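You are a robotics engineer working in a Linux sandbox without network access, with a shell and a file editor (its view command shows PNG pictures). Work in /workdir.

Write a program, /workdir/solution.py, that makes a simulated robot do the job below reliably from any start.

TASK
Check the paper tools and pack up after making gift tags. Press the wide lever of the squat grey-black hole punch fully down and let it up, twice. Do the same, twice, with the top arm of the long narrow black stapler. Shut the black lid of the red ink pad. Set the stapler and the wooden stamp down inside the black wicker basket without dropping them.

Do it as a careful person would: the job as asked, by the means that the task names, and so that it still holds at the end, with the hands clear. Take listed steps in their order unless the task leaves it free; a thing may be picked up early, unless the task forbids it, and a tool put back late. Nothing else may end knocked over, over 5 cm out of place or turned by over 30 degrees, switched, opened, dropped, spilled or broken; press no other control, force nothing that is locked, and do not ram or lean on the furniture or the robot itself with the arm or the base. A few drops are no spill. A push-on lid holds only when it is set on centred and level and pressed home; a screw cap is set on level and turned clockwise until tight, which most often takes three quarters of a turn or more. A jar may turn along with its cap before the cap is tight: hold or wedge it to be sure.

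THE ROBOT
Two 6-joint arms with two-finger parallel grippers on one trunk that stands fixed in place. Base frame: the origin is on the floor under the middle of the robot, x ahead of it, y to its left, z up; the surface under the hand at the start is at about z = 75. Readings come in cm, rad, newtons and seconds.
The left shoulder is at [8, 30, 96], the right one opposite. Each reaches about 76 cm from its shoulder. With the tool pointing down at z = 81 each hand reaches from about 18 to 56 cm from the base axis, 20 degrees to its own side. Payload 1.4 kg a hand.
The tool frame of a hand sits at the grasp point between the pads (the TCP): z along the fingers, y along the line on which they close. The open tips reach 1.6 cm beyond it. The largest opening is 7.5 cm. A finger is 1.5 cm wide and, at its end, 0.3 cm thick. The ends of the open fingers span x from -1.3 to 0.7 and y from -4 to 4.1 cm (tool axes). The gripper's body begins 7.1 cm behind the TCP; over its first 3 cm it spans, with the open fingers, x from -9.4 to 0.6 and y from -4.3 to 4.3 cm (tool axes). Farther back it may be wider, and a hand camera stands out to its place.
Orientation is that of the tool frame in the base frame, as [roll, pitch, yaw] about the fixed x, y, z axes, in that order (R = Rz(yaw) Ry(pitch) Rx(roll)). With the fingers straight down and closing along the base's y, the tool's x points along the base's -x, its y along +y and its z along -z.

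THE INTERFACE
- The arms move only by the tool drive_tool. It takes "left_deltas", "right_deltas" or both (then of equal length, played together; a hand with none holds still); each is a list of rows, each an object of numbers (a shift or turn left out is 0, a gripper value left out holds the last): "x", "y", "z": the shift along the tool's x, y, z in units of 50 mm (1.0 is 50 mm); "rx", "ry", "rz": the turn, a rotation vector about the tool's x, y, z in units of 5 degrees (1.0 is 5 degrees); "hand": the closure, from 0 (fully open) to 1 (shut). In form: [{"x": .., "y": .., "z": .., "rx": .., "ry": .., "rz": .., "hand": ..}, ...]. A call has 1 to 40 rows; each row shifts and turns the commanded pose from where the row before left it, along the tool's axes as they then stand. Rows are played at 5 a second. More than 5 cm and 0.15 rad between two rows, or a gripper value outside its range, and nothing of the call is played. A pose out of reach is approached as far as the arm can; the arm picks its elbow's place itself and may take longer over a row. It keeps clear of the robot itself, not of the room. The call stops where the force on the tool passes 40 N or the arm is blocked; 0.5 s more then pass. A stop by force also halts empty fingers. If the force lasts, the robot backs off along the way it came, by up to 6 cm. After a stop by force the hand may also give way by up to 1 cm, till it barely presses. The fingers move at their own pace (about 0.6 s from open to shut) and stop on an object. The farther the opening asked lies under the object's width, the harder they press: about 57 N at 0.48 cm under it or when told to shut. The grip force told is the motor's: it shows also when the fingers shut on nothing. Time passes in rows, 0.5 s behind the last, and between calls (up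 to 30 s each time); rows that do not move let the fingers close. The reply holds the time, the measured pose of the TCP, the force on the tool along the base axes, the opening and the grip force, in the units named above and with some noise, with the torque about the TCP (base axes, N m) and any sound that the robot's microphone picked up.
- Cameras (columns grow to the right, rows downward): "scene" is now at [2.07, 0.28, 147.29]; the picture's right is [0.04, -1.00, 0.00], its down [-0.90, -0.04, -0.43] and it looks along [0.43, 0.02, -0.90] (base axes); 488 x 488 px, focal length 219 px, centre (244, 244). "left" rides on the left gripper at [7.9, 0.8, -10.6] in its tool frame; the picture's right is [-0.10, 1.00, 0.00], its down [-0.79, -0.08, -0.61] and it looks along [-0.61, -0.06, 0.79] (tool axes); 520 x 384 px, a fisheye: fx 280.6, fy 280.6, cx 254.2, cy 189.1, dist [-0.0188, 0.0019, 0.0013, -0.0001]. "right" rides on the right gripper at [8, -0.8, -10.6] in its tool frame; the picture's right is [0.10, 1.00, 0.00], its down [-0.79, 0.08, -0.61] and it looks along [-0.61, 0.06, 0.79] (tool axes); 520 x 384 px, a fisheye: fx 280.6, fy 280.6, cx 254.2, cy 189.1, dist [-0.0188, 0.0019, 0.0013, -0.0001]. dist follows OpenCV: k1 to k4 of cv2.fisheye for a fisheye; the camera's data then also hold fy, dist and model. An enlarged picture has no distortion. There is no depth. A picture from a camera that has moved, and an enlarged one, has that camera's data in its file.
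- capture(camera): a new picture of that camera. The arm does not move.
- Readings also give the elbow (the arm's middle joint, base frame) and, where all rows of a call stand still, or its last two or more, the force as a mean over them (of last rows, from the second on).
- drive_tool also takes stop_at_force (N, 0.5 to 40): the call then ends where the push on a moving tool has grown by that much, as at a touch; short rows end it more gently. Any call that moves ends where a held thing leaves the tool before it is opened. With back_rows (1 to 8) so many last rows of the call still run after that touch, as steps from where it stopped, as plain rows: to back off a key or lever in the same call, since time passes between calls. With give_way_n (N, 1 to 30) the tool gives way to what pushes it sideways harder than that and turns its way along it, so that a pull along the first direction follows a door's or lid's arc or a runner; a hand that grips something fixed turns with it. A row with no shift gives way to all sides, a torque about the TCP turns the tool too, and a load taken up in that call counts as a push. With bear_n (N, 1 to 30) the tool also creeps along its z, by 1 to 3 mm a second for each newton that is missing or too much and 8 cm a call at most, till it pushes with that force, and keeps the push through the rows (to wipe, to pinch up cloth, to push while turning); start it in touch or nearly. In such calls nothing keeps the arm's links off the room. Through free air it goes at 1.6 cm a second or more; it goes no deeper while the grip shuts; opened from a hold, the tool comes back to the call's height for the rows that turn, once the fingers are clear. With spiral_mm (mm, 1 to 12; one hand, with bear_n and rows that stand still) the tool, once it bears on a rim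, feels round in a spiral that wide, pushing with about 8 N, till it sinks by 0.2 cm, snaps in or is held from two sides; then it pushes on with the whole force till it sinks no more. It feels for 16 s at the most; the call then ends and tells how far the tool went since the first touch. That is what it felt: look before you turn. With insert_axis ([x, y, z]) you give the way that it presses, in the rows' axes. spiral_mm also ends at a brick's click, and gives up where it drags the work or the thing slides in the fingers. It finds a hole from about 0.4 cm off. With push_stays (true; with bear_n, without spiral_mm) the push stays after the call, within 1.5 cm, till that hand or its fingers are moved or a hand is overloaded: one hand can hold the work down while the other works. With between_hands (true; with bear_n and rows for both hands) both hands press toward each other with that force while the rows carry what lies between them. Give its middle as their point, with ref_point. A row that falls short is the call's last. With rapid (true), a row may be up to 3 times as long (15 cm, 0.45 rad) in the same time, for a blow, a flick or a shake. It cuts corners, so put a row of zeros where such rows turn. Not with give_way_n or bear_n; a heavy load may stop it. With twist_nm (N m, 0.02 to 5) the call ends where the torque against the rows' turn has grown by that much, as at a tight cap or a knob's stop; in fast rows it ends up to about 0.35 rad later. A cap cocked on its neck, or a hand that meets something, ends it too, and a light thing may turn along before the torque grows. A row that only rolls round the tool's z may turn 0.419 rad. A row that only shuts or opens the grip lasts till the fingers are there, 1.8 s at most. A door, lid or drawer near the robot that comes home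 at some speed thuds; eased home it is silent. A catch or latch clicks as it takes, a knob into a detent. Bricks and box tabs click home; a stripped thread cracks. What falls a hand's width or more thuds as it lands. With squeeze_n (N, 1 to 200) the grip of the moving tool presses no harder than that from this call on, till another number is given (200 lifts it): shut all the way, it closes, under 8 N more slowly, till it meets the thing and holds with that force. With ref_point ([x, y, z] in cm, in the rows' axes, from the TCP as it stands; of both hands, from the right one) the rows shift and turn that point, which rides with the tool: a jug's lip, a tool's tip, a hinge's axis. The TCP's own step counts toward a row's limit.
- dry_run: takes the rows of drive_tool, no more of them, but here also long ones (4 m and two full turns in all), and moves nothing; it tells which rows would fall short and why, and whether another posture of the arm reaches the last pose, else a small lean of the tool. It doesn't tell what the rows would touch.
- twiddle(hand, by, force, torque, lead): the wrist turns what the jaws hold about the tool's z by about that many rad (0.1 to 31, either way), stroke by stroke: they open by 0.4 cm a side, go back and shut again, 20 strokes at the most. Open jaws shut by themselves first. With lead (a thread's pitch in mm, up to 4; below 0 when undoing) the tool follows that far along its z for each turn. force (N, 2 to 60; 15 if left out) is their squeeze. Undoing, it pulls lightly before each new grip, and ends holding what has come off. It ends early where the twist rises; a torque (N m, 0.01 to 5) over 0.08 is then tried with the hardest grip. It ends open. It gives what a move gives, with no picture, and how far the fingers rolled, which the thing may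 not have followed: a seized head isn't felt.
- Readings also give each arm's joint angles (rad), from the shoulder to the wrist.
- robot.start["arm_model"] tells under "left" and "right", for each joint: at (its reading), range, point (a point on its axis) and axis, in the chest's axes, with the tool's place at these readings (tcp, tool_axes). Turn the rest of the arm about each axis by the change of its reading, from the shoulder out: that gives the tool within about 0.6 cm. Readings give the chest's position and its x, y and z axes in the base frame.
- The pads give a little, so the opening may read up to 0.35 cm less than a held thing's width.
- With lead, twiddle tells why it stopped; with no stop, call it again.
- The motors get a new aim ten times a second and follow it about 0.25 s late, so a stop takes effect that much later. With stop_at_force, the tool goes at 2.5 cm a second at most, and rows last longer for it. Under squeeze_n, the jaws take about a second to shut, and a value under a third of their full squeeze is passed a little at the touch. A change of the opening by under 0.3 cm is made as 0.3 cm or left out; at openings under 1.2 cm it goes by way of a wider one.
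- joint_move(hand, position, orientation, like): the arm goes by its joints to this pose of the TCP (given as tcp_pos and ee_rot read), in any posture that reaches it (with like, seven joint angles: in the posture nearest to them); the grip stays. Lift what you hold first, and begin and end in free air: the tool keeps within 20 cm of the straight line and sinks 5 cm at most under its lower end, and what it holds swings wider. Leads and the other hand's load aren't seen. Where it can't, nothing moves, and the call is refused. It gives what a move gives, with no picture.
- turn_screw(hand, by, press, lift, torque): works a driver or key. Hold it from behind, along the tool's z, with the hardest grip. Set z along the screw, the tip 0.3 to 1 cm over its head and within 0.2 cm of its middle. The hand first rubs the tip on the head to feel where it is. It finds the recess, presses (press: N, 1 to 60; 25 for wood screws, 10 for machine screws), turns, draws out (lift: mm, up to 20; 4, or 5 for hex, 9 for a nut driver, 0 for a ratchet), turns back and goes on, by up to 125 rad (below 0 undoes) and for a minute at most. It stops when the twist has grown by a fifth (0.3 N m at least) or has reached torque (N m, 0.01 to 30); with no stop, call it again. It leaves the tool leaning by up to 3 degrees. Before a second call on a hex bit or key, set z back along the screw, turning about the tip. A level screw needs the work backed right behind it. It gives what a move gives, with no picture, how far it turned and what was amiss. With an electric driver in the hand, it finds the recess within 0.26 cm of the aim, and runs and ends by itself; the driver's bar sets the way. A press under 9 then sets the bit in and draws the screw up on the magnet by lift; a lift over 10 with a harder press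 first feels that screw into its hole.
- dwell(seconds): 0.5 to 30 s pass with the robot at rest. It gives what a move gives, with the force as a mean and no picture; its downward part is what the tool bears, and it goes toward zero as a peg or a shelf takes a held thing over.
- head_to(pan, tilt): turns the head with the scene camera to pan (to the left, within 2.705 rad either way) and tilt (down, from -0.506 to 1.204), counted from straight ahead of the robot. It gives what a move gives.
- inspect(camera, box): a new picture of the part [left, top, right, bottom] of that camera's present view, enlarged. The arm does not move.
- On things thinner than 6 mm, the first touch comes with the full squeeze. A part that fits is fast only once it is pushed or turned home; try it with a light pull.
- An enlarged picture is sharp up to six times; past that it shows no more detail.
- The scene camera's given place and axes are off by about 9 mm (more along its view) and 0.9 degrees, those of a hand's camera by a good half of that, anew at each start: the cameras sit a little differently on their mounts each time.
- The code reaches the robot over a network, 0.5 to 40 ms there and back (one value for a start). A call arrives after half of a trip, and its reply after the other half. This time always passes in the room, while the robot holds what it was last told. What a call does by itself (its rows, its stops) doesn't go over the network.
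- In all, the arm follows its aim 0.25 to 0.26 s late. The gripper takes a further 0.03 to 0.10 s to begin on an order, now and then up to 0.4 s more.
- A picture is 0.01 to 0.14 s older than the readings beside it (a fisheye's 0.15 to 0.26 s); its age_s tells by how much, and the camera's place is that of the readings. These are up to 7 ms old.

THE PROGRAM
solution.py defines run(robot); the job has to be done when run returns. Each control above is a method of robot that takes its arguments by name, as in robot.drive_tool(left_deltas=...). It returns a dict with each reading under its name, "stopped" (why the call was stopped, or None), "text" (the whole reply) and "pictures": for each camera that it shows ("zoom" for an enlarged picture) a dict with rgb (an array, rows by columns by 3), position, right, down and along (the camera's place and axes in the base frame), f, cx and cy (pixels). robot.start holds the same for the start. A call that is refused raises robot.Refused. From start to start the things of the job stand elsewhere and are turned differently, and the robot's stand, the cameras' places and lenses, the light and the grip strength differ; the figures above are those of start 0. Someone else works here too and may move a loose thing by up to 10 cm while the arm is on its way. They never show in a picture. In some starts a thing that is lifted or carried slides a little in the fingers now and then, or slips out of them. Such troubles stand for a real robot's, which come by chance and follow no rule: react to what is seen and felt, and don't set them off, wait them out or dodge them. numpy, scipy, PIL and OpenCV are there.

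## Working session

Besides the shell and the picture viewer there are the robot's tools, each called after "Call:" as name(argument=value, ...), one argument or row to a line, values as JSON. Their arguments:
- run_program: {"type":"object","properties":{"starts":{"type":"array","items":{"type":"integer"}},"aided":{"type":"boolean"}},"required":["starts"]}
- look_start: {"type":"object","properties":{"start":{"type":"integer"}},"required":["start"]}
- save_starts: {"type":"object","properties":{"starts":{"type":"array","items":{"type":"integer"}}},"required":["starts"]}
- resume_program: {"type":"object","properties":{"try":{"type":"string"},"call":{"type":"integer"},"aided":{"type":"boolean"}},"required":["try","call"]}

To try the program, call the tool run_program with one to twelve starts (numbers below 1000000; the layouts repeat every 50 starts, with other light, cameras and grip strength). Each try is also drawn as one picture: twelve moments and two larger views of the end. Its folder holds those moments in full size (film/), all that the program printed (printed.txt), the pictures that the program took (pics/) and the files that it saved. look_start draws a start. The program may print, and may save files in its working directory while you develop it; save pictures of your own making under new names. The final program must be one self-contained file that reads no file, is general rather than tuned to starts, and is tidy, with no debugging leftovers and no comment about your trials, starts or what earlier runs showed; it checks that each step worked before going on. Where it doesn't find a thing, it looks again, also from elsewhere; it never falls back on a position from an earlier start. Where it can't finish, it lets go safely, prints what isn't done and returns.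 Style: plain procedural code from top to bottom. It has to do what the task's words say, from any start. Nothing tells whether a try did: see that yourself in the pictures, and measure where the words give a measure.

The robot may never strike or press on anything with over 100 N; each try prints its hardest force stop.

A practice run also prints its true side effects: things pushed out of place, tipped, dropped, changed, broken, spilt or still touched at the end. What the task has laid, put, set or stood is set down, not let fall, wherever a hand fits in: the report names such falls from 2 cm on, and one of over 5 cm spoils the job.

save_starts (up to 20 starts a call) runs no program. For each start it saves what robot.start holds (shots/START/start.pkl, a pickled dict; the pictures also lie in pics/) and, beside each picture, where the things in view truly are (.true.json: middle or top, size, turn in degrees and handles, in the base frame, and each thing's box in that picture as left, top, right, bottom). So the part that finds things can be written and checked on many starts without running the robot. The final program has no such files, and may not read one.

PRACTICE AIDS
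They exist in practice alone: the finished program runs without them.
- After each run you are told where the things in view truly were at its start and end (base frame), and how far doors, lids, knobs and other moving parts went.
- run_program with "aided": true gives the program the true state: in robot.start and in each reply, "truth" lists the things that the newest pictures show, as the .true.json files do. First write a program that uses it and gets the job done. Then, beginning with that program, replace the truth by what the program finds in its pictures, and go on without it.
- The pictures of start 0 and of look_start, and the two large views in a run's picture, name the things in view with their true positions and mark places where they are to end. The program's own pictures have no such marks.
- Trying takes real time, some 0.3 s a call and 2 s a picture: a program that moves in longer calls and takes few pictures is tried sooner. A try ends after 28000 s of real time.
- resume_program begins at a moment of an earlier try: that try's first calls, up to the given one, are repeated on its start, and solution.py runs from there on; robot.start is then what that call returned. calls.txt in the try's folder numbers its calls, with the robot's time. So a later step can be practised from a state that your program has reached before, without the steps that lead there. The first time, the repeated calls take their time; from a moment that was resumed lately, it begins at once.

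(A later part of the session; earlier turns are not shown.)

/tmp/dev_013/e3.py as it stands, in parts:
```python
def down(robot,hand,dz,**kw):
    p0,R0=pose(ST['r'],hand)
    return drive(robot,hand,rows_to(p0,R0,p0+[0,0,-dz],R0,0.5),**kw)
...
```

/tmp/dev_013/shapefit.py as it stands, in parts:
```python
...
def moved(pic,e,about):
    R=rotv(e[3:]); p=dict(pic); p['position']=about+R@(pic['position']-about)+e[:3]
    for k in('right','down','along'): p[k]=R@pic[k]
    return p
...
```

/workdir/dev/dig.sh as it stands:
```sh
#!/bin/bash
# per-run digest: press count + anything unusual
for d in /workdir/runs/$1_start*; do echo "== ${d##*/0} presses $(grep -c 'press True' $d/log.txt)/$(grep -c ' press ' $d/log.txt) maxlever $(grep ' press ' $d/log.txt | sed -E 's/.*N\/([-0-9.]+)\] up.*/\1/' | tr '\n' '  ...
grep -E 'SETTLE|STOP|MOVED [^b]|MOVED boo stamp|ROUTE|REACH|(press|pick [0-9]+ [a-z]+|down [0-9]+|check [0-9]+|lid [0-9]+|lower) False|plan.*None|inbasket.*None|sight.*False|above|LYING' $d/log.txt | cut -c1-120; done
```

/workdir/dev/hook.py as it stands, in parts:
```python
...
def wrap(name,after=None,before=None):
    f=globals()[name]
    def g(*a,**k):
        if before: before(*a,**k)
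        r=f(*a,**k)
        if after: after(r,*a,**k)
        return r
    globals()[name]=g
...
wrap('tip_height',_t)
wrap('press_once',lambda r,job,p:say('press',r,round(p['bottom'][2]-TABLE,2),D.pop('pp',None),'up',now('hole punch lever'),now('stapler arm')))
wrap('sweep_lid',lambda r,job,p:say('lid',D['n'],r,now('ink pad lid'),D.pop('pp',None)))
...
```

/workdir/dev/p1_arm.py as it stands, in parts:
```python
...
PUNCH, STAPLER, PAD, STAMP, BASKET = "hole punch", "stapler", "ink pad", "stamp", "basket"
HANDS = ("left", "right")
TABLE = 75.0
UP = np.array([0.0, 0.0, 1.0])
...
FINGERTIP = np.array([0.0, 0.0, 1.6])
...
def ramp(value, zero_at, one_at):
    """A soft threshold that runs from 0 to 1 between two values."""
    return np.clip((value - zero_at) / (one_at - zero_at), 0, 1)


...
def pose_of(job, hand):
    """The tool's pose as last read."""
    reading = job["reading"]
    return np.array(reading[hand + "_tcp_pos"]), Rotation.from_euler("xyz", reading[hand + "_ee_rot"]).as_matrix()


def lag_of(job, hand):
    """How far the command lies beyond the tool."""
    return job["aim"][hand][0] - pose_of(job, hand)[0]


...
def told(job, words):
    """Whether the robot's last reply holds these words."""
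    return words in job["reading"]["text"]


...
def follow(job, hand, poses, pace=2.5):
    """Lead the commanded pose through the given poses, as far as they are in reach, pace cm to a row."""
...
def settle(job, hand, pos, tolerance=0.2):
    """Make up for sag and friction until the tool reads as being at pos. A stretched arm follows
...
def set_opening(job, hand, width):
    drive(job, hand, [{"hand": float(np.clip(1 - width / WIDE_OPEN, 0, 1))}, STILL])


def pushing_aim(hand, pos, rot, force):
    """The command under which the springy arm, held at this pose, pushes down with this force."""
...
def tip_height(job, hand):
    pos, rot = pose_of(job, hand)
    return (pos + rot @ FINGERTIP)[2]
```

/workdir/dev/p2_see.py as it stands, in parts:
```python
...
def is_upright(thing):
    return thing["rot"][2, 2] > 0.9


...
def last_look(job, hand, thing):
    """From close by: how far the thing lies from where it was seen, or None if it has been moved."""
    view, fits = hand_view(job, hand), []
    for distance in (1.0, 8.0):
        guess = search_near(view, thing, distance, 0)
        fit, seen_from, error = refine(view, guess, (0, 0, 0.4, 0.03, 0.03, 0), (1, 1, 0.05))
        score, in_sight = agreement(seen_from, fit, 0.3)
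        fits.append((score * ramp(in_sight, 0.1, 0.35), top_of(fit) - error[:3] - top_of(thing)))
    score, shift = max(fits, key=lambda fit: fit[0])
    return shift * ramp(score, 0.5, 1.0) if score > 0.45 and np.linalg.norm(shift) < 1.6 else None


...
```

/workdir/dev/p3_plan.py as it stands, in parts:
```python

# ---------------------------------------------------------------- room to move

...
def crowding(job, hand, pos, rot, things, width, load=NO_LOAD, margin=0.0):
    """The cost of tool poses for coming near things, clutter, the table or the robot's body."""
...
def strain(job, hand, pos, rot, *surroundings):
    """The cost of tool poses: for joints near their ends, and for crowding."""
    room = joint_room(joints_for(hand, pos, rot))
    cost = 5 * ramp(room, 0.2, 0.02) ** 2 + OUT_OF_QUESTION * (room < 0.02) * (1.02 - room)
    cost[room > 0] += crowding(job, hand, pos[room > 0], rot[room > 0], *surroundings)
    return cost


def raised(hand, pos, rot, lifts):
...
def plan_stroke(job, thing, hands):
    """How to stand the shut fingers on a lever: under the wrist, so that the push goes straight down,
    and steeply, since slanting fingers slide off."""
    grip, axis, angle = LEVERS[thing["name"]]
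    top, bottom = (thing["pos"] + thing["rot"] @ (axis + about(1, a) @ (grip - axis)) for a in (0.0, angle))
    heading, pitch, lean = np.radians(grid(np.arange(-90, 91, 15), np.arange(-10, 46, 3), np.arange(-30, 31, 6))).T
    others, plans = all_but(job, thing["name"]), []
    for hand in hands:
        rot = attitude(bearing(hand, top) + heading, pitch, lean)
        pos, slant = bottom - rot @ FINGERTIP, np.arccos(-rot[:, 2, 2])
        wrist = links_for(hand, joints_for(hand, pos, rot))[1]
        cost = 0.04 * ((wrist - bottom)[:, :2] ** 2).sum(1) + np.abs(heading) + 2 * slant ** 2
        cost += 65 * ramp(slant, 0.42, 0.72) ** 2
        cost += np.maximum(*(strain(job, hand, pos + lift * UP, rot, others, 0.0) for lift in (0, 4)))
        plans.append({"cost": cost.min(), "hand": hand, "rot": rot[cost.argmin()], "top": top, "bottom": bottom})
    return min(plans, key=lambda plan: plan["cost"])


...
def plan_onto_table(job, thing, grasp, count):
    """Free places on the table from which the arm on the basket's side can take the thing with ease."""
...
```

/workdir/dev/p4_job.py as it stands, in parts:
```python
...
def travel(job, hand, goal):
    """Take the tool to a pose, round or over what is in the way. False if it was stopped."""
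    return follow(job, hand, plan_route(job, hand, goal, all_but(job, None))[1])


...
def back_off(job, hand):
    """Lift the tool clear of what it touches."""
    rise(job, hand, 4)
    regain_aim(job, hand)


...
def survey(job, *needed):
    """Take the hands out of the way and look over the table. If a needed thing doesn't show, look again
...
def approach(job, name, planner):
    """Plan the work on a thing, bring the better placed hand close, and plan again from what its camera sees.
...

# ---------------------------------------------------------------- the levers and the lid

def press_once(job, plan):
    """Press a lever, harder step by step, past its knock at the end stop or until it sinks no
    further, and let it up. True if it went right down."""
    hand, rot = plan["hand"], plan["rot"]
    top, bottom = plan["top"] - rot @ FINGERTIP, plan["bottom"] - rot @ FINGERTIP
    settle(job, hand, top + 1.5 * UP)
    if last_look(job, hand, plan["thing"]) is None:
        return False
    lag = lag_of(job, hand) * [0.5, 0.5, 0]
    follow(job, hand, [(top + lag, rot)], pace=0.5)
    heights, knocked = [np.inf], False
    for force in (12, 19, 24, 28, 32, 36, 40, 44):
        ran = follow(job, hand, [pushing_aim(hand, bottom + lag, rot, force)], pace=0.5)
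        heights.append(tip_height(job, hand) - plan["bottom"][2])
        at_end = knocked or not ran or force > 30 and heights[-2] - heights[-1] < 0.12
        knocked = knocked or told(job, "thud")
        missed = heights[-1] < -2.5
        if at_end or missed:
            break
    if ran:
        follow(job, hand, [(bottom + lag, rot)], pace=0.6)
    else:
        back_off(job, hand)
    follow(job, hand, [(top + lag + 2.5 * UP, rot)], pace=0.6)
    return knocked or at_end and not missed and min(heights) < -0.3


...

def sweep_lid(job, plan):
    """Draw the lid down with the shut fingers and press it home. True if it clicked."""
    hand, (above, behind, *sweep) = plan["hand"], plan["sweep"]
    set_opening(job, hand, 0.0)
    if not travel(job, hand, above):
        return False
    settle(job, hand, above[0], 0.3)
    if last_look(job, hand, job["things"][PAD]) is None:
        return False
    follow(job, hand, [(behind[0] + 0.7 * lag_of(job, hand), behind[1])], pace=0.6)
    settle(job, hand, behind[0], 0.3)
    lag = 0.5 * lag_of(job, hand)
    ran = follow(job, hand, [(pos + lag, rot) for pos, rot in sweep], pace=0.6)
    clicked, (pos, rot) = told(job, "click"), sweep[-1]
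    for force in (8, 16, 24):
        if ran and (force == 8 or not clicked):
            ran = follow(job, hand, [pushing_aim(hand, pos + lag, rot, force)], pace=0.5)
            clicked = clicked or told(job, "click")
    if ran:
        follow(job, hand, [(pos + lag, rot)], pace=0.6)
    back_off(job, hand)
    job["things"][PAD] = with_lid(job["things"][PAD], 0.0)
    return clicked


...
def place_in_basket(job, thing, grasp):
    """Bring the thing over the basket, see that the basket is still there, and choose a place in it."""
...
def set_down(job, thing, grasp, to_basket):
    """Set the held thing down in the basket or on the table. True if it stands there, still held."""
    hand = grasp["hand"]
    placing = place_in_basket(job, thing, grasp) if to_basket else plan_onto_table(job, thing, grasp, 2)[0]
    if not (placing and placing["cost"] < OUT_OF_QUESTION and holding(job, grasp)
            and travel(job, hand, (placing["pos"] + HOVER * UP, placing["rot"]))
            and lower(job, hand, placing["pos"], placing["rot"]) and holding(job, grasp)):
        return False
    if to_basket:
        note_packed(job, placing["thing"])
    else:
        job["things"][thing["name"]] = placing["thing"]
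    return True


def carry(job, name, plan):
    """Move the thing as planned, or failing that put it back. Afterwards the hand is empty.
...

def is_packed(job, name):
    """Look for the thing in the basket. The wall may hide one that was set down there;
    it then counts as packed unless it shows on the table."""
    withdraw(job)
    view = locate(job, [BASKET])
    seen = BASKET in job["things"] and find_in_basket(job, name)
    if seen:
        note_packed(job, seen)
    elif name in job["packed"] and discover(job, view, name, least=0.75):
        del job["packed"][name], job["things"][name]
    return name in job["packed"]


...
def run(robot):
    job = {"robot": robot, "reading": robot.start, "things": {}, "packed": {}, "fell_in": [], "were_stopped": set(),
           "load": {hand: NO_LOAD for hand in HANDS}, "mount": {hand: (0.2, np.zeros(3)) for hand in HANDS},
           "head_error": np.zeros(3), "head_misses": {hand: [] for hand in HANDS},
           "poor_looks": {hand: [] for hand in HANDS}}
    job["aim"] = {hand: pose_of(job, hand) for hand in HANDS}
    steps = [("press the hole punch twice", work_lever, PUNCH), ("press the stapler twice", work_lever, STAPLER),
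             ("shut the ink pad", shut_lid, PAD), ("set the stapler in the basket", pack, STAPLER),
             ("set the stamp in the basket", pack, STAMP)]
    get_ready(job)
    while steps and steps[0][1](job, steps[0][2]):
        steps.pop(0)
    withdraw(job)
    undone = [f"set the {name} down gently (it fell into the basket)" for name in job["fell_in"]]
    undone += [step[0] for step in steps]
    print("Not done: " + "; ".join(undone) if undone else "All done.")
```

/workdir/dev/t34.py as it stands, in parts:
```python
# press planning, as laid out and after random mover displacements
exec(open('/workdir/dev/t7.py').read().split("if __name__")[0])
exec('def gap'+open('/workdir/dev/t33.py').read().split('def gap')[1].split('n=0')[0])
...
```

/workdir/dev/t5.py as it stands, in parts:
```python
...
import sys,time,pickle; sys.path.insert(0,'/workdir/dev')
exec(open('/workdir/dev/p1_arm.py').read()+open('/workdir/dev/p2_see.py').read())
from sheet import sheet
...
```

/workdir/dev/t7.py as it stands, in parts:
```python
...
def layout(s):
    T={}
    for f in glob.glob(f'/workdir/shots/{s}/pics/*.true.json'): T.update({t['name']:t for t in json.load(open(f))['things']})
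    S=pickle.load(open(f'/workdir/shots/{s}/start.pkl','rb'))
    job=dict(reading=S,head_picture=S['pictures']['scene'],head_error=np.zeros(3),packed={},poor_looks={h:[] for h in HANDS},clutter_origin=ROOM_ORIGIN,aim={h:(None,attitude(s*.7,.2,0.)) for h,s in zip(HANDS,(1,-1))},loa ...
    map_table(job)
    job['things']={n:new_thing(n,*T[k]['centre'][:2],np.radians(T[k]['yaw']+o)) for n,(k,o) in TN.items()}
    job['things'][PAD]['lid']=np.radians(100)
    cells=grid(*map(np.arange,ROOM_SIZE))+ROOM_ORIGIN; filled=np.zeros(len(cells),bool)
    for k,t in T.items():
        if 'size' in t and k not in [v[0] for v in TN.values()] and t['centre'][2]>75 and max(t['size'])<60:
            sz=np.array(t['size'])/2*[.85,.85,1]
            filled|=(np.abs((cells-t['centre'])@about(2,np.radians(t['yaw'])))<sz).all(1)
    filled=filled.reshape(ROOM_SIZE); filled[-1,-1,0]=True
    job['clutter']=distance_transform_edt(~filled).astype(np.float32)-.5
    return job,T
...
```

```bash
cd /workdir; python3 - <<'E'
def sub(p,old,new):
    s=open(p).read(); assert s.count(old)==1,(p,old,s.count(old)); open(p,'w').write(s.replace(old,new))
P2,P3,P4='dev/p2_see.py','dev/p3_plan.py','dev/p4_job.py'
sub(P3,'''        plans.append({"cost": cost.min(), "hand": hand, "rot": rot[cost.argmin()], "top": top, "bottom": bottom})
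''','''        plans.append({"cost": 2 * cost.min() if is_upright(thing) else np.inf, "hand": hand,
                      "rot": rot[cost.argmin()], "top": top, "bottom": bottom})
''')
sub(P3,'''    """The cost of tool poses: for joints near their ends, and for crowding."""
''','''    """The cost of tool poses: for joints near their ends, for crowding, and for having led nowhere before."""
''')
sub(P3,'''    cost[room > 0] += crowding(job, hand, pos[room > 0], rot[room > 0], *surroundings)
''','''    cost[room > 0] += crowding(job, hand, pos[room > 0], rot[room > 0], *surroundings)
    for place, axes in job["blind_poses"][hand]:
        cost += 8 * ramp(np.linalg.norm(pos - place, axis=1), 4, 2) * ramp((rot * axes).sum((1, 2)), 2.3, 2.9)
''')
sub(P2,'''    return shift * ramp(score, 0.5, 1.0) if score > 0.45 and np.linalg.norm(shift) < 1.6 else None
''','''    if score > 0.45 and np.linalg.norm(shift) < 1.6:
        return shift * ramp(score, 0.5, 1.0)
    job["blind_poses"][hand].append(pose_of(job, hand))
    return None
''')
sub(P2,'''or None if it has been moved."""''','''or None if it is moved or hidden."""''')
sub(P4,'''           "poor_looks": {hand: [] for hand in HANDS}}''','''           "poor_looks": {hand: [] for hand in HANDS}, "blind_poses": {hand: [] for hand in HANDS}}''')
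s=open(P4).read()
a=s.index('def press_once('); b=s.index('def sweep_lid(')
s=s[:a]+'''def press_once(job, name, plan):
    """Press a lever, harder step by step, past its knock at the end stop or until it sinks no
    further, and let it up. True if it went right down."""
    hand, rot = plan["hand"], plan["rot"]
    top, bottom = plan["top"] - rot @ FINGERTIP, plan["bottom"] - rot @ FINGERTIP
    settle(job, hand, top + 1.5 * UP)
    shift = last_look(job, hand, job["things"][name])
    if shift is None:
        return False
    shift = (shift + 0.5 * lag_of(job, hand)) * [1, 1, 0]
    follow(job, hand, [(top + shift, rot)], pace=0.5)
    heights, knocked = [np.inf], False
    for force in (12, 19, 24, 28, 32, 36, 40, 44):
        ran = follow(job, hand, [pushing_aim(hand, bottom + shift, rot, force)], pace=0.5)
        heights.append(tip_height(job, hand))
        slid_off = heights[-1] < TABLE + 2.4
        at_end = knocked or not ran or force > 30 and heights[-2] - heights[-1] < 0.12
        knocked = knocked or told(job, "thud") and not slid_off
        if at_end or slid_off:
            break
    if ran and not slid_off:
        follow(job, hand, [(bottom + shift, rot)], pace=0.6)
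    else:
        back_off(job, hand)
    follow(job, hand, [(top + shift + 2.5 * UP, rot)], pace=0.6)
    return knocked or at_end and force > 24 and not slid_off and min(heights) < plan["bottom"][2] - 0.3


def work_lever(job, name):
    """Press a lever fully down and let it up, twice."""
    presses = 0
    for _ in range(7):
        plan = survey(job, name, BASKET) and approach(job, name, plan_press)
        if plan and "placing" in plan:
            carry(job, name, plan)
        elif plan:
            hand, rot = plan["hand"], plan["rot"]
            set_opening(job, hand, 0.0)
            if travel(job, hand, (plan["top"] - rot @ FINGERTIP + 2 * UP, rot)):
                while presses < 2 and press_once(job, name, plan):
                    presses += 1
        if presses == 2:
            return True
    return False


'''+s[b:]
# carrying goes before the steps that use it
L='# ---------------------------------------------------------------- '
a=s.index(L+'the levers and the lid'); b=s.index(L+'packing'); c=s.index('def is_packed(')
s=s[:a]+s[b:c].replace(L+'packing',L+'carrying')+s[a:b]+L+'packing\n\n'+s[c:]
open(P4,'w').write(s)
sub(P4,'''    placing = place_in_basket(job, thing, grasp) if to_basket else plan_onto_table(job, thing, grasp, 2)[0]
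''','''    if to_basket:
        placing = place_in_basket(job, thing, grasp)
    else:
        placing = plan_onto_table(job, thing, grasp, 2)[0] if grasp["to_basket"] else grasp["placing"]
''')
sub(P4,'''    if ran and not slid_off:
''','''    if ran:
''')
sub('dev/hook.py',"wrap('press_once',lambda r,job,p:","wrap('press_once',lambda r,job,n,p:")
sub('dev/t7.py',"poor_looks={h:[] for h in HANDS},","poor_looks={h:[] for h in HANDS},blind_poses={h:[] for h in HANDS},")
E
dev/build.sh dev; grep -n '^# ---\|^def ' dev/p4_job.py | sed 's/(.*//; s/# -*/#/' | tr '\n' ' '; export OMP_NUM_THREADS=1 OPENBLAS_NUM_THREADS=1; sed -i 's/c>3:/c>6:/' dev/t34.py; (python3 dev/t34.py mv 2 150 > /tmp/a.txt 2>&1 &  python3 dev/t34.py mv 1 120 > /tmp/b.txt 2>&1; wait); echo; cat /tmp/a.txt /tmp/b.txt
```

```text
2:# getting about 7:def travel 12:def rise 17:def regain_aim 23:def back_off 29:def resting_pose 35:def withdraw 47:def aim_head 52:def get_ready 64:def search_from_above 78:def survey 96:def approach 127:# carrying 132:def holding 137:def let_go 145:def pick_up 168:def lower 183:def place_in_basket 195:def set_down 213:def carry 230:# the levers and the lid 232:def press_once 260:def work_lever 278:def sweep_lid 303:def shut_lid 320:# packing 322:def is_packed 335:def pack 348:# the job 350:def run 
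1 [67.  9.] gap 6.0 stamp l14/25 2s
14 [60.  1.] gap 1.2 stamp [l76/34] hop l13(2)/35>48,2 r2/20 3s
28 [40.  3.] gap 1.4 asket l8/9 1s
39 [54. -2.] gap 3.8 stamp r9/24 2s
39 [55.  2.] gap 6.3 asket [l36/29] hop l17(7)/35>48,-2 r1/17 6s
43 [64.  2.] gap 4.9 stamp [l185/45] hop r23(4)/45>48,0 r2/20 5s
20 [55.  7.] gap 3.0 asket l7/23 1s
1 [62. 17.] gap 1.4 asket l8/7 2s
43 [59.  8.] gap 2.1 asket [l157/46] hop r58(3)/41>48,0 r2/20 4s
43 [56. -1.] gap 1.2 punch r16/25 1s
4 [59.  3.] gap 3.7 asket l13/18 3s
39 [54. -4.] gap 3.1 stamp r9/24 2s
5 [51. -0.] gap 3.9 stamp r7/23 1s
38 [50.  6.] gap 1.3 asket l10/24 1s
20 [58.  8.] gap 1.6 asket l9/24 1s
43 [60.  2.] gap 6.1 asket [l106/38] hop l13(3)/50>48,0 r1/17 5s
43 [63.  1.] gap 4.6 stamp [r160/49] hop l14(4)/50>48,0 r1/17 5s
easy 133 of 150
26 [58.  2.] gap 3.1 asket l12/12 3s
39 [51.  1.] gap 5.4 asket r8/26 0s
39 [54.  1.] gap 5.1 stamp r15/26 1s
26 [61. -3.] gap 3.2 k pad [l32/25] hop r25(5)/41>48,-2 r2/17 3s
39 [51.  3.] gap 5.3 asket l14/26 1s
43 [52.  6.] gap 3.0 asket l21/25 2s
26 [61. -5.] gap 1.7 k pad r10/24 1s
14 [52.  3.] gap 7.7 stamp l6/23 0s
easy 112 of 120
```

Call:
run_program(
  starts=[43,93,143,193,276,289],
  aided=true,
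)

```text
start 43: the program ran to its end; ended at 528 s after 233 calls; force stops 0; side effects: none; picture: runs/046_start43/film.png
truly, at the start (base frame, cm): hole punch lever middle [48.0, -15.0, 80.8], turned to -0.0 degrees (shut 0.0, open 16.0); stapler arm middle [55.5, 4.1, 79.1], turned to -0.0 degrees (shut 0.0, open 9.0); ink pad lid middle [66.9, -19.0, 79.4], turned to 100.0 degrees (shut 0.0, open 180.0); stapler middle [55.6, 4.2, 76.6], turned -150.0 degrees; boo basket middle [57.7, 29.8, 84.6], turned -89.0 degrees; boo stamp middle [66.1, -8.2, 78.6], turned 81.0 degrees; hole punch middle [47.0, -15.0, 76.9], turned 90.0 degrees; ink pad middle [62.0, -19.0, 75.7], turned -90.0 degrees; pouch of peanut butter cups middle [75.5, -37.5, 84.7], turned -112.0 degrees; wooden gift tag middle [50.0, 65.0, 75.2], turned -90.0 degrees; halloween tumbler middle [73.5, -56.5, 83.6], turned -80.0 degrees; tumbler lid middle [73.5, -56.5, 92.0], turned -80.0 degrees
truly, at the end (base frame, cm): hole punch lever middle [48.0, -15.0, 80.8], turned to -0.0 degrees (shut 0.0, open 16.0); stapler arm middle [57.2, 32.4, 79.7], turned to -0.0 degrees (shut 0.0, open 9.0); ink pad lid middle [61.9, -19.0, 76.7], turned to -0.0 degrees (shut 0.0, open 180.0); stapler middle [57.2, 32.5, 77.2], turned -106.0 degrees; boo basket middle [57.8, 29.8, 84.6], turned -90.0 degrees; boo stamp middle [59.6, 21.1, 79.2], turned 36.0 degrees; wooden gift tag middle [50.0, 65.0, 75.2], turned -90.0 degrees
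truly, parts that move: hole punch lever turns from 0 (shut) to 16 (open) degrees: -0 at the start, -0 to 16 on the way, -0 at the end; stapler arm turns from 0 (shut) to 9 (open) degrees: -0 at the start, -0 to 9 on the way, -0 at the end; ink pad lid turns from 0 (shut) to 180 (open) degrees: 100 at the start, -0 to 100 on the way, -0 at the end; bath bomb box flap turns from 0 (shut) to 150 (open) degrees: 0 at the start, 0 to 0 on the way, 0 at the end
All done.

start 93: the program ran to its end; ended at 535 s after 245 calls; force stops 0; side effects: none; picture: runs/046_start93/film.png
truly, at the start (base frame, cm): hole punch lever middle [48.0, -15.0, 80.8], turned to -0.0 degrees (shut 0.0, open 16.0); stapler arm middle [55.5, 4.1, 79.1], turned to -0.0 degrees (shut 0.0, open 9.0); ink pad lid middle [66.9, -19.0, 79.4], turned to 100.0 degrees (shut 0.0, open 180.0); stapler middle [55.6, 4.2, 76.6], turned -150.0 degrees; boo basket middle [57.7, 29.8, 84.6], turned -89.0 degrees; boo stamp middle [66.1, -8.2, 78.6], turned 81.0 degrees; hole punch middle [47.0, -15.0, 76.9], turned 90.0 degrees; ink pad middle [62.0, -19.0, 75.7], turned -90.0 degrees; pouch of peanut butter cups middle [75.5, -37.5, 84.7], turned -112.0 degrees; wooden gift tag middle [50.0, 65.0, 75.2], turned -90.0 degrees; halloween tumbler middle [73.5, -56.5, 83.6], turned -80.0 degrees; tumbler lid middle [73.5, -56.5, 92.0], turned -80.0 degrees
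truly, at the end (base frame, cm): hole punch lever middle [48.0, -15.0, 80.8], turned to -0.0 degrees (shut 0.0, open 16.0); stapler arm middle [55.6, 32.5, 79.7], turned to -0.0 degrees (shut 0.0, open 9.0); ink pad lid middle [61.8, -19.0, 76.7], turned to -0.0 degrees (shut 0.0, open 180.0); stapler middle [55.6, 32.6, 77.2], turned -76.0 degrees; boo basket middle [57.7, 29.8, 84.6], turned -89.0 degrees; boo stamp middle [53.4, 21.5, 79.2], turned -39.0 degrees; wooden gift tag middle [50.0, 65.0, 75.2], turned -90.0 degrees
truly, parts that move: hole punch lever turns from 0 (shut) to 16 (open) degrees: -0 at the start, -0 to 16 on the way, -0 at the end; stapler arm turns from 0 (shut) to 9 (open) degrees: -0 at the start, -0 to 9 on the way, -0 at the end; ink pad lid turns from 0 (shut) to 180 (open) degrees: 100 at the start, -0 to 100 on the way, -0 at the end; bath bomb box flap turns from 0 (shut) to 150 (open) degrees: 0 at the start, 0 to 0 on the way, 0 at the end
All done.

start 143: the program ran to its end; ended at 507 s after 226 calls; force stops 0; side effects: none; picture: runs/046_start143/film.png
truly, at the start (base frame, cm): hole punch lever middle [48.0, -15.0, 80.8], turned to -0.0 degrees (shut 0.0, open 16.0); stapler arm middle [55.5, 4.1, 79.1], turned to -0.0 degrees (shut 0.0, open 9.0); ink pad lid middle [66.9, -19.0, 79.4], turned to 100.0 degrees (shut 0.0, open 180.0); stapler middle [55.6, 4.2, 76.6], turned -150.0 degrees; boo basket middle [57.7, 29.8, 84.6], turned -89.0 degrees; boo stamp middle [66.1, -8.2, 78.6], turned 81.0 degrees; hole punch middle [47.0, -15.0, 76.9], turned 90.0 degrees; ink pad middle [62.0, -19.0, 75.7], turned -90.0 degrees; pouch of peanut butter cups middle [75.5, -37.5, 84.7],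 turned -112.0 degrees; wooden gift tag middle [50.0, 65.0, 75.2], turned -90.0 degrees; tumbler lid middle [73.5, -56.5, 92.0], turned -80.0 degrees; halloween tumbler middle [73.5, -56.5, 83.6], turned -80.0 degrees
truly, at the end (base frame, cm): hole punch lever middle [48.0, -15.0, 80.8], turned to -0.0 degrees (shut 0.0, open 16.0); stapler arm middle [56.9, 32.7, 79.7], turned to -0.0 degrees (shut 0.0, open 9.0); ink pad lid middle [61.9, -19.0, 76.7], turned to -0.0 degrees (shut 0.0, open 180.0); stapler middle [56.9, 32.9, 77.2], turned -90.0 degrees; boo basket middle [58.0, 30.0, 84.6], turned -90.0 degrees; boo stamp middle [60.4, 20.8, 79.2], turned -22.0 degrees; wooden gift tag middle [50.0, 65.0, 75.2], turned -90.0 degrees
truly, parts that move: hole punch lever turns from 0 (shut) to 16 (open) degrees: -0 at the start, -0 to 16 on the way, -0 at the end; stapler arm turns from 0 (shut) to 9 (open) degrees: -0 at the start, -0 to 9 on the way, -0 at the end; ink pad lid turns from 0 (shut) to 180 (open) degrees: 100 at the start, -0 to 100 on the way, -0 at the end; bath bomb box flap turns from 0 (shut) to 150 (open) degrees: 0 at the start, 0 to 0 on the way, 0 at the end
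All done.

start 193: the program ran to its end; ended at 501 s after 238 calls; force stops 0; side effects: none; picture: runs/046_start193/film.png
truly, at the start (base frame, cm): hole punch lever middle [48.0, -15.0, 80.8], turned to -0.0 degrees (shut 0.0, open 16.0); stapler arm middle [55.5, 4.1, 79.1], turned to -0.0 degrees (shut 0.0, open 9.0); ink pad lid middle [66.9, -19.0, 79.4], turned to 100.0 degrees (shut 0.0, open 180.0); stapler middle [55.6, 4.2, 76.6], turned -150.0 degrees; boo basket middle [57.7, 29.8, 84.6], turned -89.0 degrees; boo stamp middle [66.1, -8.2, 78.6], turned 81.0 degrees; hole punch middle [47.0, -15.0, 76.9], turned 90.0 degrees; ink pad middle [62.0, -19.0, 75.7], turned -90.0 degrees; pouch of peanut butter cups middle [75.5, -37.5, 84.7], turned -112.0 degrees; wooden gift tag middle [50.0, 65.0, 75.2], turned -90.0 degrees; halloween tumbler middle [73.5, -56.5, 83.6], turned -80.0 degrees; tumbler lid middle [73.5, -56.5, 92.0], turned -80.0 degrees
truly, at the end (base frame, cm): hole punch lever middle [48.0, -15.0, 80.8], turned to -0.0 degrees (shut 0.0, open 16.0); stapler arm middle [58.0, 25.2, 79.7], turned to -0.0 degrees (shut 0.0, open 9.0); ink pad lid middle [61.9, -19.0, 76.7], turned to -0.0 degrees (shut 0.0, open 180.0); stapler middle [58.0, 25.1, 77.2], turned 68.0 degrees; boo basket middle [57.7, 29.8, 84.6], turned -90.0 degrees; boo stamp middle [56.6, 36.6, 79.2], turned 156.0 degrees; wooden gift tag middle [50.0, 65.0, 75.2], turned -90.0 degrees; hole punch middle [47.0, -15.0, 76.9], turned 90.0 degrees
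truly, parts that move: hole punch lever turns from 0 (shut) to 16 (open) degrees: -0 at the start, -0 to 16 on the way, -0 at the end; stapler arm turns from 0 (shut) to 9 (open) degrees: -0 at the start, -0 to 9 on the way, -0 at the end; ink pad lid turns from 0 (shut) to 180 (open) degrees: 100 at the start, -0 to 100 on the way, -0 at the end; bath bomb box flap turns from 0 (shut) to 150 (open) degrees: 0 at the start, 0 to 0 on the way, 0 at the end
All done.

start 276: the program ran to its end; ended at 510 s after 226 calls; force stops 0; side effects: none; picture: runs/046_start276/film.png
truly, at the start (base frame, cm): hole punch lever middle [48.0, -15.0, 80.8], turned to -0.0 degrees (shut 0.0, open 16.0); stapler arm middle [53.3, 1.7, 79.1], turned to -0.0 degrees (shut 0.0, open 9.0); ink pad lid middle [66.9, -19.0, 79.4], turned to 100.0 degrees (shut 0.0, open 180.0); stapler middle [53.3, 1.8, 76.6], turned -74.0 degrees; boo basket middle [60.0, 25.0, 84.6], turned 0.0 degrees; boo stamp middle [68.3, 4.5, 78.6], turned 88.0 degrees; hole punch middle [47.0, -15.0, 76.9], turned 90.0 degrees; ink pad middle [62.0, -19.0, 75.7], turned -90.0 degrees; wooden gift tag middle [50.0, 65.0, 75.2], turned -90.0 degrees; pouch of peanut butter cups middle [75.5, -37.5, 84.7], turned -112.0 degrees; wooden gift tag middle [70.0, 65.0, 75.2], turned -90.0 degrees; tumbler lid middle [73.5, -56.5, 92.0], turned -80.0 degrees; halloween tumbler middle [73.5, -56.5, 83.6], turned -80.0 degrees
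truly, at the end (base frame, cm): hole punch lever middle [48.0, -15.0, 80.8], turned to -0.0 degrees (shut 0.0, open 16.0); stapler arm middle [64.8, 25.3, 79.7], turned to -0.0 degrees (shut 0.0, open 9.0); ink pad lid middle [61.8, -19.0, 76.7], turned to -0.0 degrees (shut 0.0, open 180.0); stapler middle [64.9, 25.4, 77.2], turned -163.0 degrees; boo basket middle [60.2, 25.0, 84.6], turned 0.0 degrees; boo stamp middle [52.8, 29.6, 79.2], turned 89.0 degrees; wooden gift tag middle [50.0, 65.0, 75.2], turned -90.0 degrees
truly, parts that move: hole punch lever turns from 0 (shut) to 16 (open) degrees: -0 at the start, -0 to 16 on the way, -0 at the end; stapler arm turns from 0 (shut) to 9 (open) degrees: -0 at the start, -0 to 9 on the way, -0 at the end; ink pad lid turns from 0 (shut) to 180 (open) degrees: 100 at the start, -0 to 100.6 on the way, -0 at the end; bath bomb box flap turns from 0 (shut) to 150 (open) degrees: 0 at the start, 0 to 0 on the way, 0 at the end
All done.

start 289: the program ran to its end; ended at 449 s after 197 calls; force stops 0; side effects: none; picture: runs/046_start289/film.png
truly, at the start (base frame, cm): hole punch lever middle [48.0, -15.0, 80.8], turned to -0.0 degrees (shut 0.0, open 16.0); stapler arm middle [49.0, -4.2, 79.1], turned to -0.0 degrees (shut 0.0, open 9.0); ink pad lid middle [66.9, -19.0, 79.4], turned to 100.0 degrees (shut 0.0, open 180.0); stapler middle [49.1, -4.2, 76.6], turned 173.0 degrees; boo basket middle [50.4, 27.7, 84.6], turned -80.0 degrees; boo stamp middle [66.9, -6.8, 78.6], turned 104.0 degrees; hole punch middle [47.0, -15.0, 76.9], turned 90.0 degrees; ink pad middle [62.0, -19.0, 75.7], turned -90.0 degrees; pouch of peanut butter cups middle [75.5, -37.5, 84.7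], turned -112.0 degrees; wooden gift tag middle [50.0, 65.0, 75.2], turned -90.0 degrees; halloween tumbler middle [73.5, -56.5, 83.6], turned -80.0 degrees; tumbler lid middle [73.5, -56.5, 92.0], turned -80.0 degrees
truly, at the end (base frame, cm): hole punch lever middle [48.0, -15.0, 80.8], turned to -0.0 degrees (shut 0.0, open 16.0); stapler arm middle [49.2, 29.6, 79.7], turned to -0.0 degrees (shut 0.0, open 9.0); ink pad lid middle [61.8, -19.0, 76.7], turned to -0.0 degrees (shut 0.0, open 180.0); stapler middle [49.2, 29.7, 77.2], turned -97.0 degrees; boo basket middle [50.4, 27.7, 84.6], turned -80.0 degrees; boo stamp middle [55.1, 18.7, 79.2], turned 14.0 degrees; wooden gift tag middle [50.0, 65.0, 75.2], turned -90.0 degrees; hole punch middle [47.0, -15.0, 76.9], turned 90.0 degrees
truly, parts that move: hole punch lever turns from 0 (shut) to 16 (open) degrees: -0 at the start, -0 to 16 on the way, -0 at the end; stapler arm turns from 0 (shut) to 9 (open) degrees: -0 at the start, -0 to 9 on the way, -0 at the end; ink pad lid turns from 0 (shut) to 180 (open) degrees: 100 at the start, -0 to 100 on the way, -0 at the end; bath bomb box flap turns from 0 (shut) to 150 (open) degrees: 0 at the start, 0 to 0 on the way, 0 at the end
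All done.
```

```bash
cd /workdir; dev/dig.sh 045 2>&1 | cut -c1-150; for s in 43 93; do awk '$1>78 && $1<200' runs/045_start$s/log.txt | grep -E 'plan|pick|down|press|check' | cut -c1-150; done
```

```text
grep: /workdir/runs/045_start*/log.txt: No such file or directory
grep: /workdir/runs/045_start*/log.txt: No such file or directory
grep: /workdir/runs/045_start*/log.txt: No such file or directory
grep: /workdir/runs/045_start*/log.txt: No such file or directory
grep: /workdir/runs/045_start*/log.txt: No such file or directory
== 45_start* presses / maxlever  minsight  mingap 
grep: /workdir/runs/045_start*/log.txt: No such file or directoryawk: fatal: cannot open file `runs/045_start43/log.txt' for reading: No such file or directory
awk: fatal: cannot open file `runs/045_start93/log.txt' for reading: No such file or directory
```

```bash
cd /workdir; dev/dig.sh 046 2>&1 | cut -c1-150; for s in 43 93 143 193; do echo = $s; awk '$1>78 && $1<260' runs/046_start$s/log.txt | grep -E 'plan.*stapler|pick|down|press' | cut -c1-110; done
```

```text
== 46_start143 presses 4/4 maxlever 16.0 16.0 9.0 9.0  minsight 0.87 mingap 2.1 4.0 4.0 3.7 
200   STOP 111 stopped in row 1 (right hand): the arm was blocked (hand on something outside); the commanded pose is now
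== 46_start193 presses 4/5 maxlever 16.0 16.0 161 press False 4.67 None up -0.0 -0.0 9.0 9.0  minsight 0.83 mingap 1.9 3.0 3.8 4.7 
158   MOVED stapler [47.2,-0.4,76.6] 150.0 -> [45.1,4.3,76.6] 143.0 tilt 0 call 88
161 check 91 False apler[2,-4.2]7 False
161 press False 4.67 None up -0.0 -0.0
== 46_start276 presses 4/4 maxlever 2.3 16.0 9.0 9.0  minsight 0.77 mingap 3.9 4.8 2.4 4.1 
50   STOP 35 stopped in row 4 (right hand): the arm was blocked (hand on something outside); the commanded pose is now t
== 46_start289 presses 4/4 maxlever 16.0 16.0 9.0 9.0  minsight 0.75 mingap 3.6 4.2 3.6 
== 46_start43 presses 4/4 maxlever 16.0 16.0 9.0 9.0  minsight 0.86 mingap 2.6 4.4 3.5 4.2 
== 46_start93 presses 4/4 maxlever 16.0 16.0 9.0 9.0  minsight 0.82 mingap 1.8 3.9 3.8 4.3 
426   MOVED boo stamp [66.1,-8.2,78.6] 81.0 -> [66,-8,78.8] 80.0 tilt 6 call 194
= 43
79 press True 5.77 [6.00/13N/8.3,5.51/17N/11.7,5.05/21N/15.5,4.85/24N/16.0] up -0.0 -0.0
107 plan 63 stapler (left,(14.1),50,False)
123 pick 74 stapler True w 3.45 [54.8,4.5,77.6] 6
138 down 85 True False F [-1,0,2] w 3.45 apler[-1.7,0.2]-1 [75,78.5] 2 -0.0
164 plan 94 stapler (right,(2.7),20,)
193 press True 4.66 [5.21/14N/4.6,4.53/18N/7.7,4.02/23N/9.0,3.82/27N/9.0] up -0.0 -0.0
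215 press True 4.66 [5.29/13N/4.2,4.51/18N/7.9,4.02/23N/9.0,3.84/26N/9.0] up -0.0 -0.0
= 93
79 press True 5.85 [6.03/12N/8.1,5.48/17N/12.3,5.01/21N/16.0,4.80/24N/16.0] up -0.0 -0.0
110 plan 63 stapler (left,(15.9),50,False)
125 pick 73 stapler True w 3.51 [54.5,4.8,77.5] 7
142 down 84 True False F [-2,1,2] w 3.51 apler[-1.6,0.3]-1 [75,78.3] 2 -0.0
170 plan 94 stapler (right,(4.0),22,)
197 press True 4.86 [5.38/12N/3.7,4.52/18N/7.4,3.97/22N/9.0,3.84/26N/9.0] up -0.0 -0.0
221 press True 4.86 [5.25/14N/4.4,4.55/18N/7.3,3.97/22N/9.0,3.83/27N/9.0] up -0.0 -0.0
= 143
98 plan 56 stapler (left,(14.8),50,False)
114 pick 66 stapler True w 3.46 [54.7,4.6,77.6] 7
130 down 78 True False F [-1,1,1] w 3.46 apler[-2.2,0.5]-2 [75,78.3] 2 -0.0
156 plan 87 stapler (right,(3.5),22,)
185 press True 4.8 [5.30/14N/4.2,4.53/19N/7.8,4.03/23N/9.0,3.68/27N/9.0] up -0.0 -0.0
203 press True 4.8 [5.34/15N/4.3,4.57/20N/7.7,4.03/23N/9.0,3.60/26N/9.0] up -0.0 -0.0
= 193
98 plan 55 stapler (left,(11.3),50,False)
113 pick 65 stapler True w 3.48 [54.3,4.8,77.6] 8
129 down 76 True False F [-3,3,0] w 3.48 apler[-1.7,0.4]-1 [75,78.6] 3 -0.0
154 plan 85 stapler (right,(1.2),17,)
161 press False 4.67 None up -0.0 -0.0
182 plan 99 stapler (left,(1.2),17,)
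209 press True 5.21 [5.28/14N/4.6,4.64/19N/7.6,4.15/22N/9.0,3.99/25N/9.0] up -0.0 -0.0
231 press True 5.21 [5.41/13N/3.8,4.65/18N/7.2,4.19/22N/9.0,3.98/26N/9.0] up -0.0 -0.0
```

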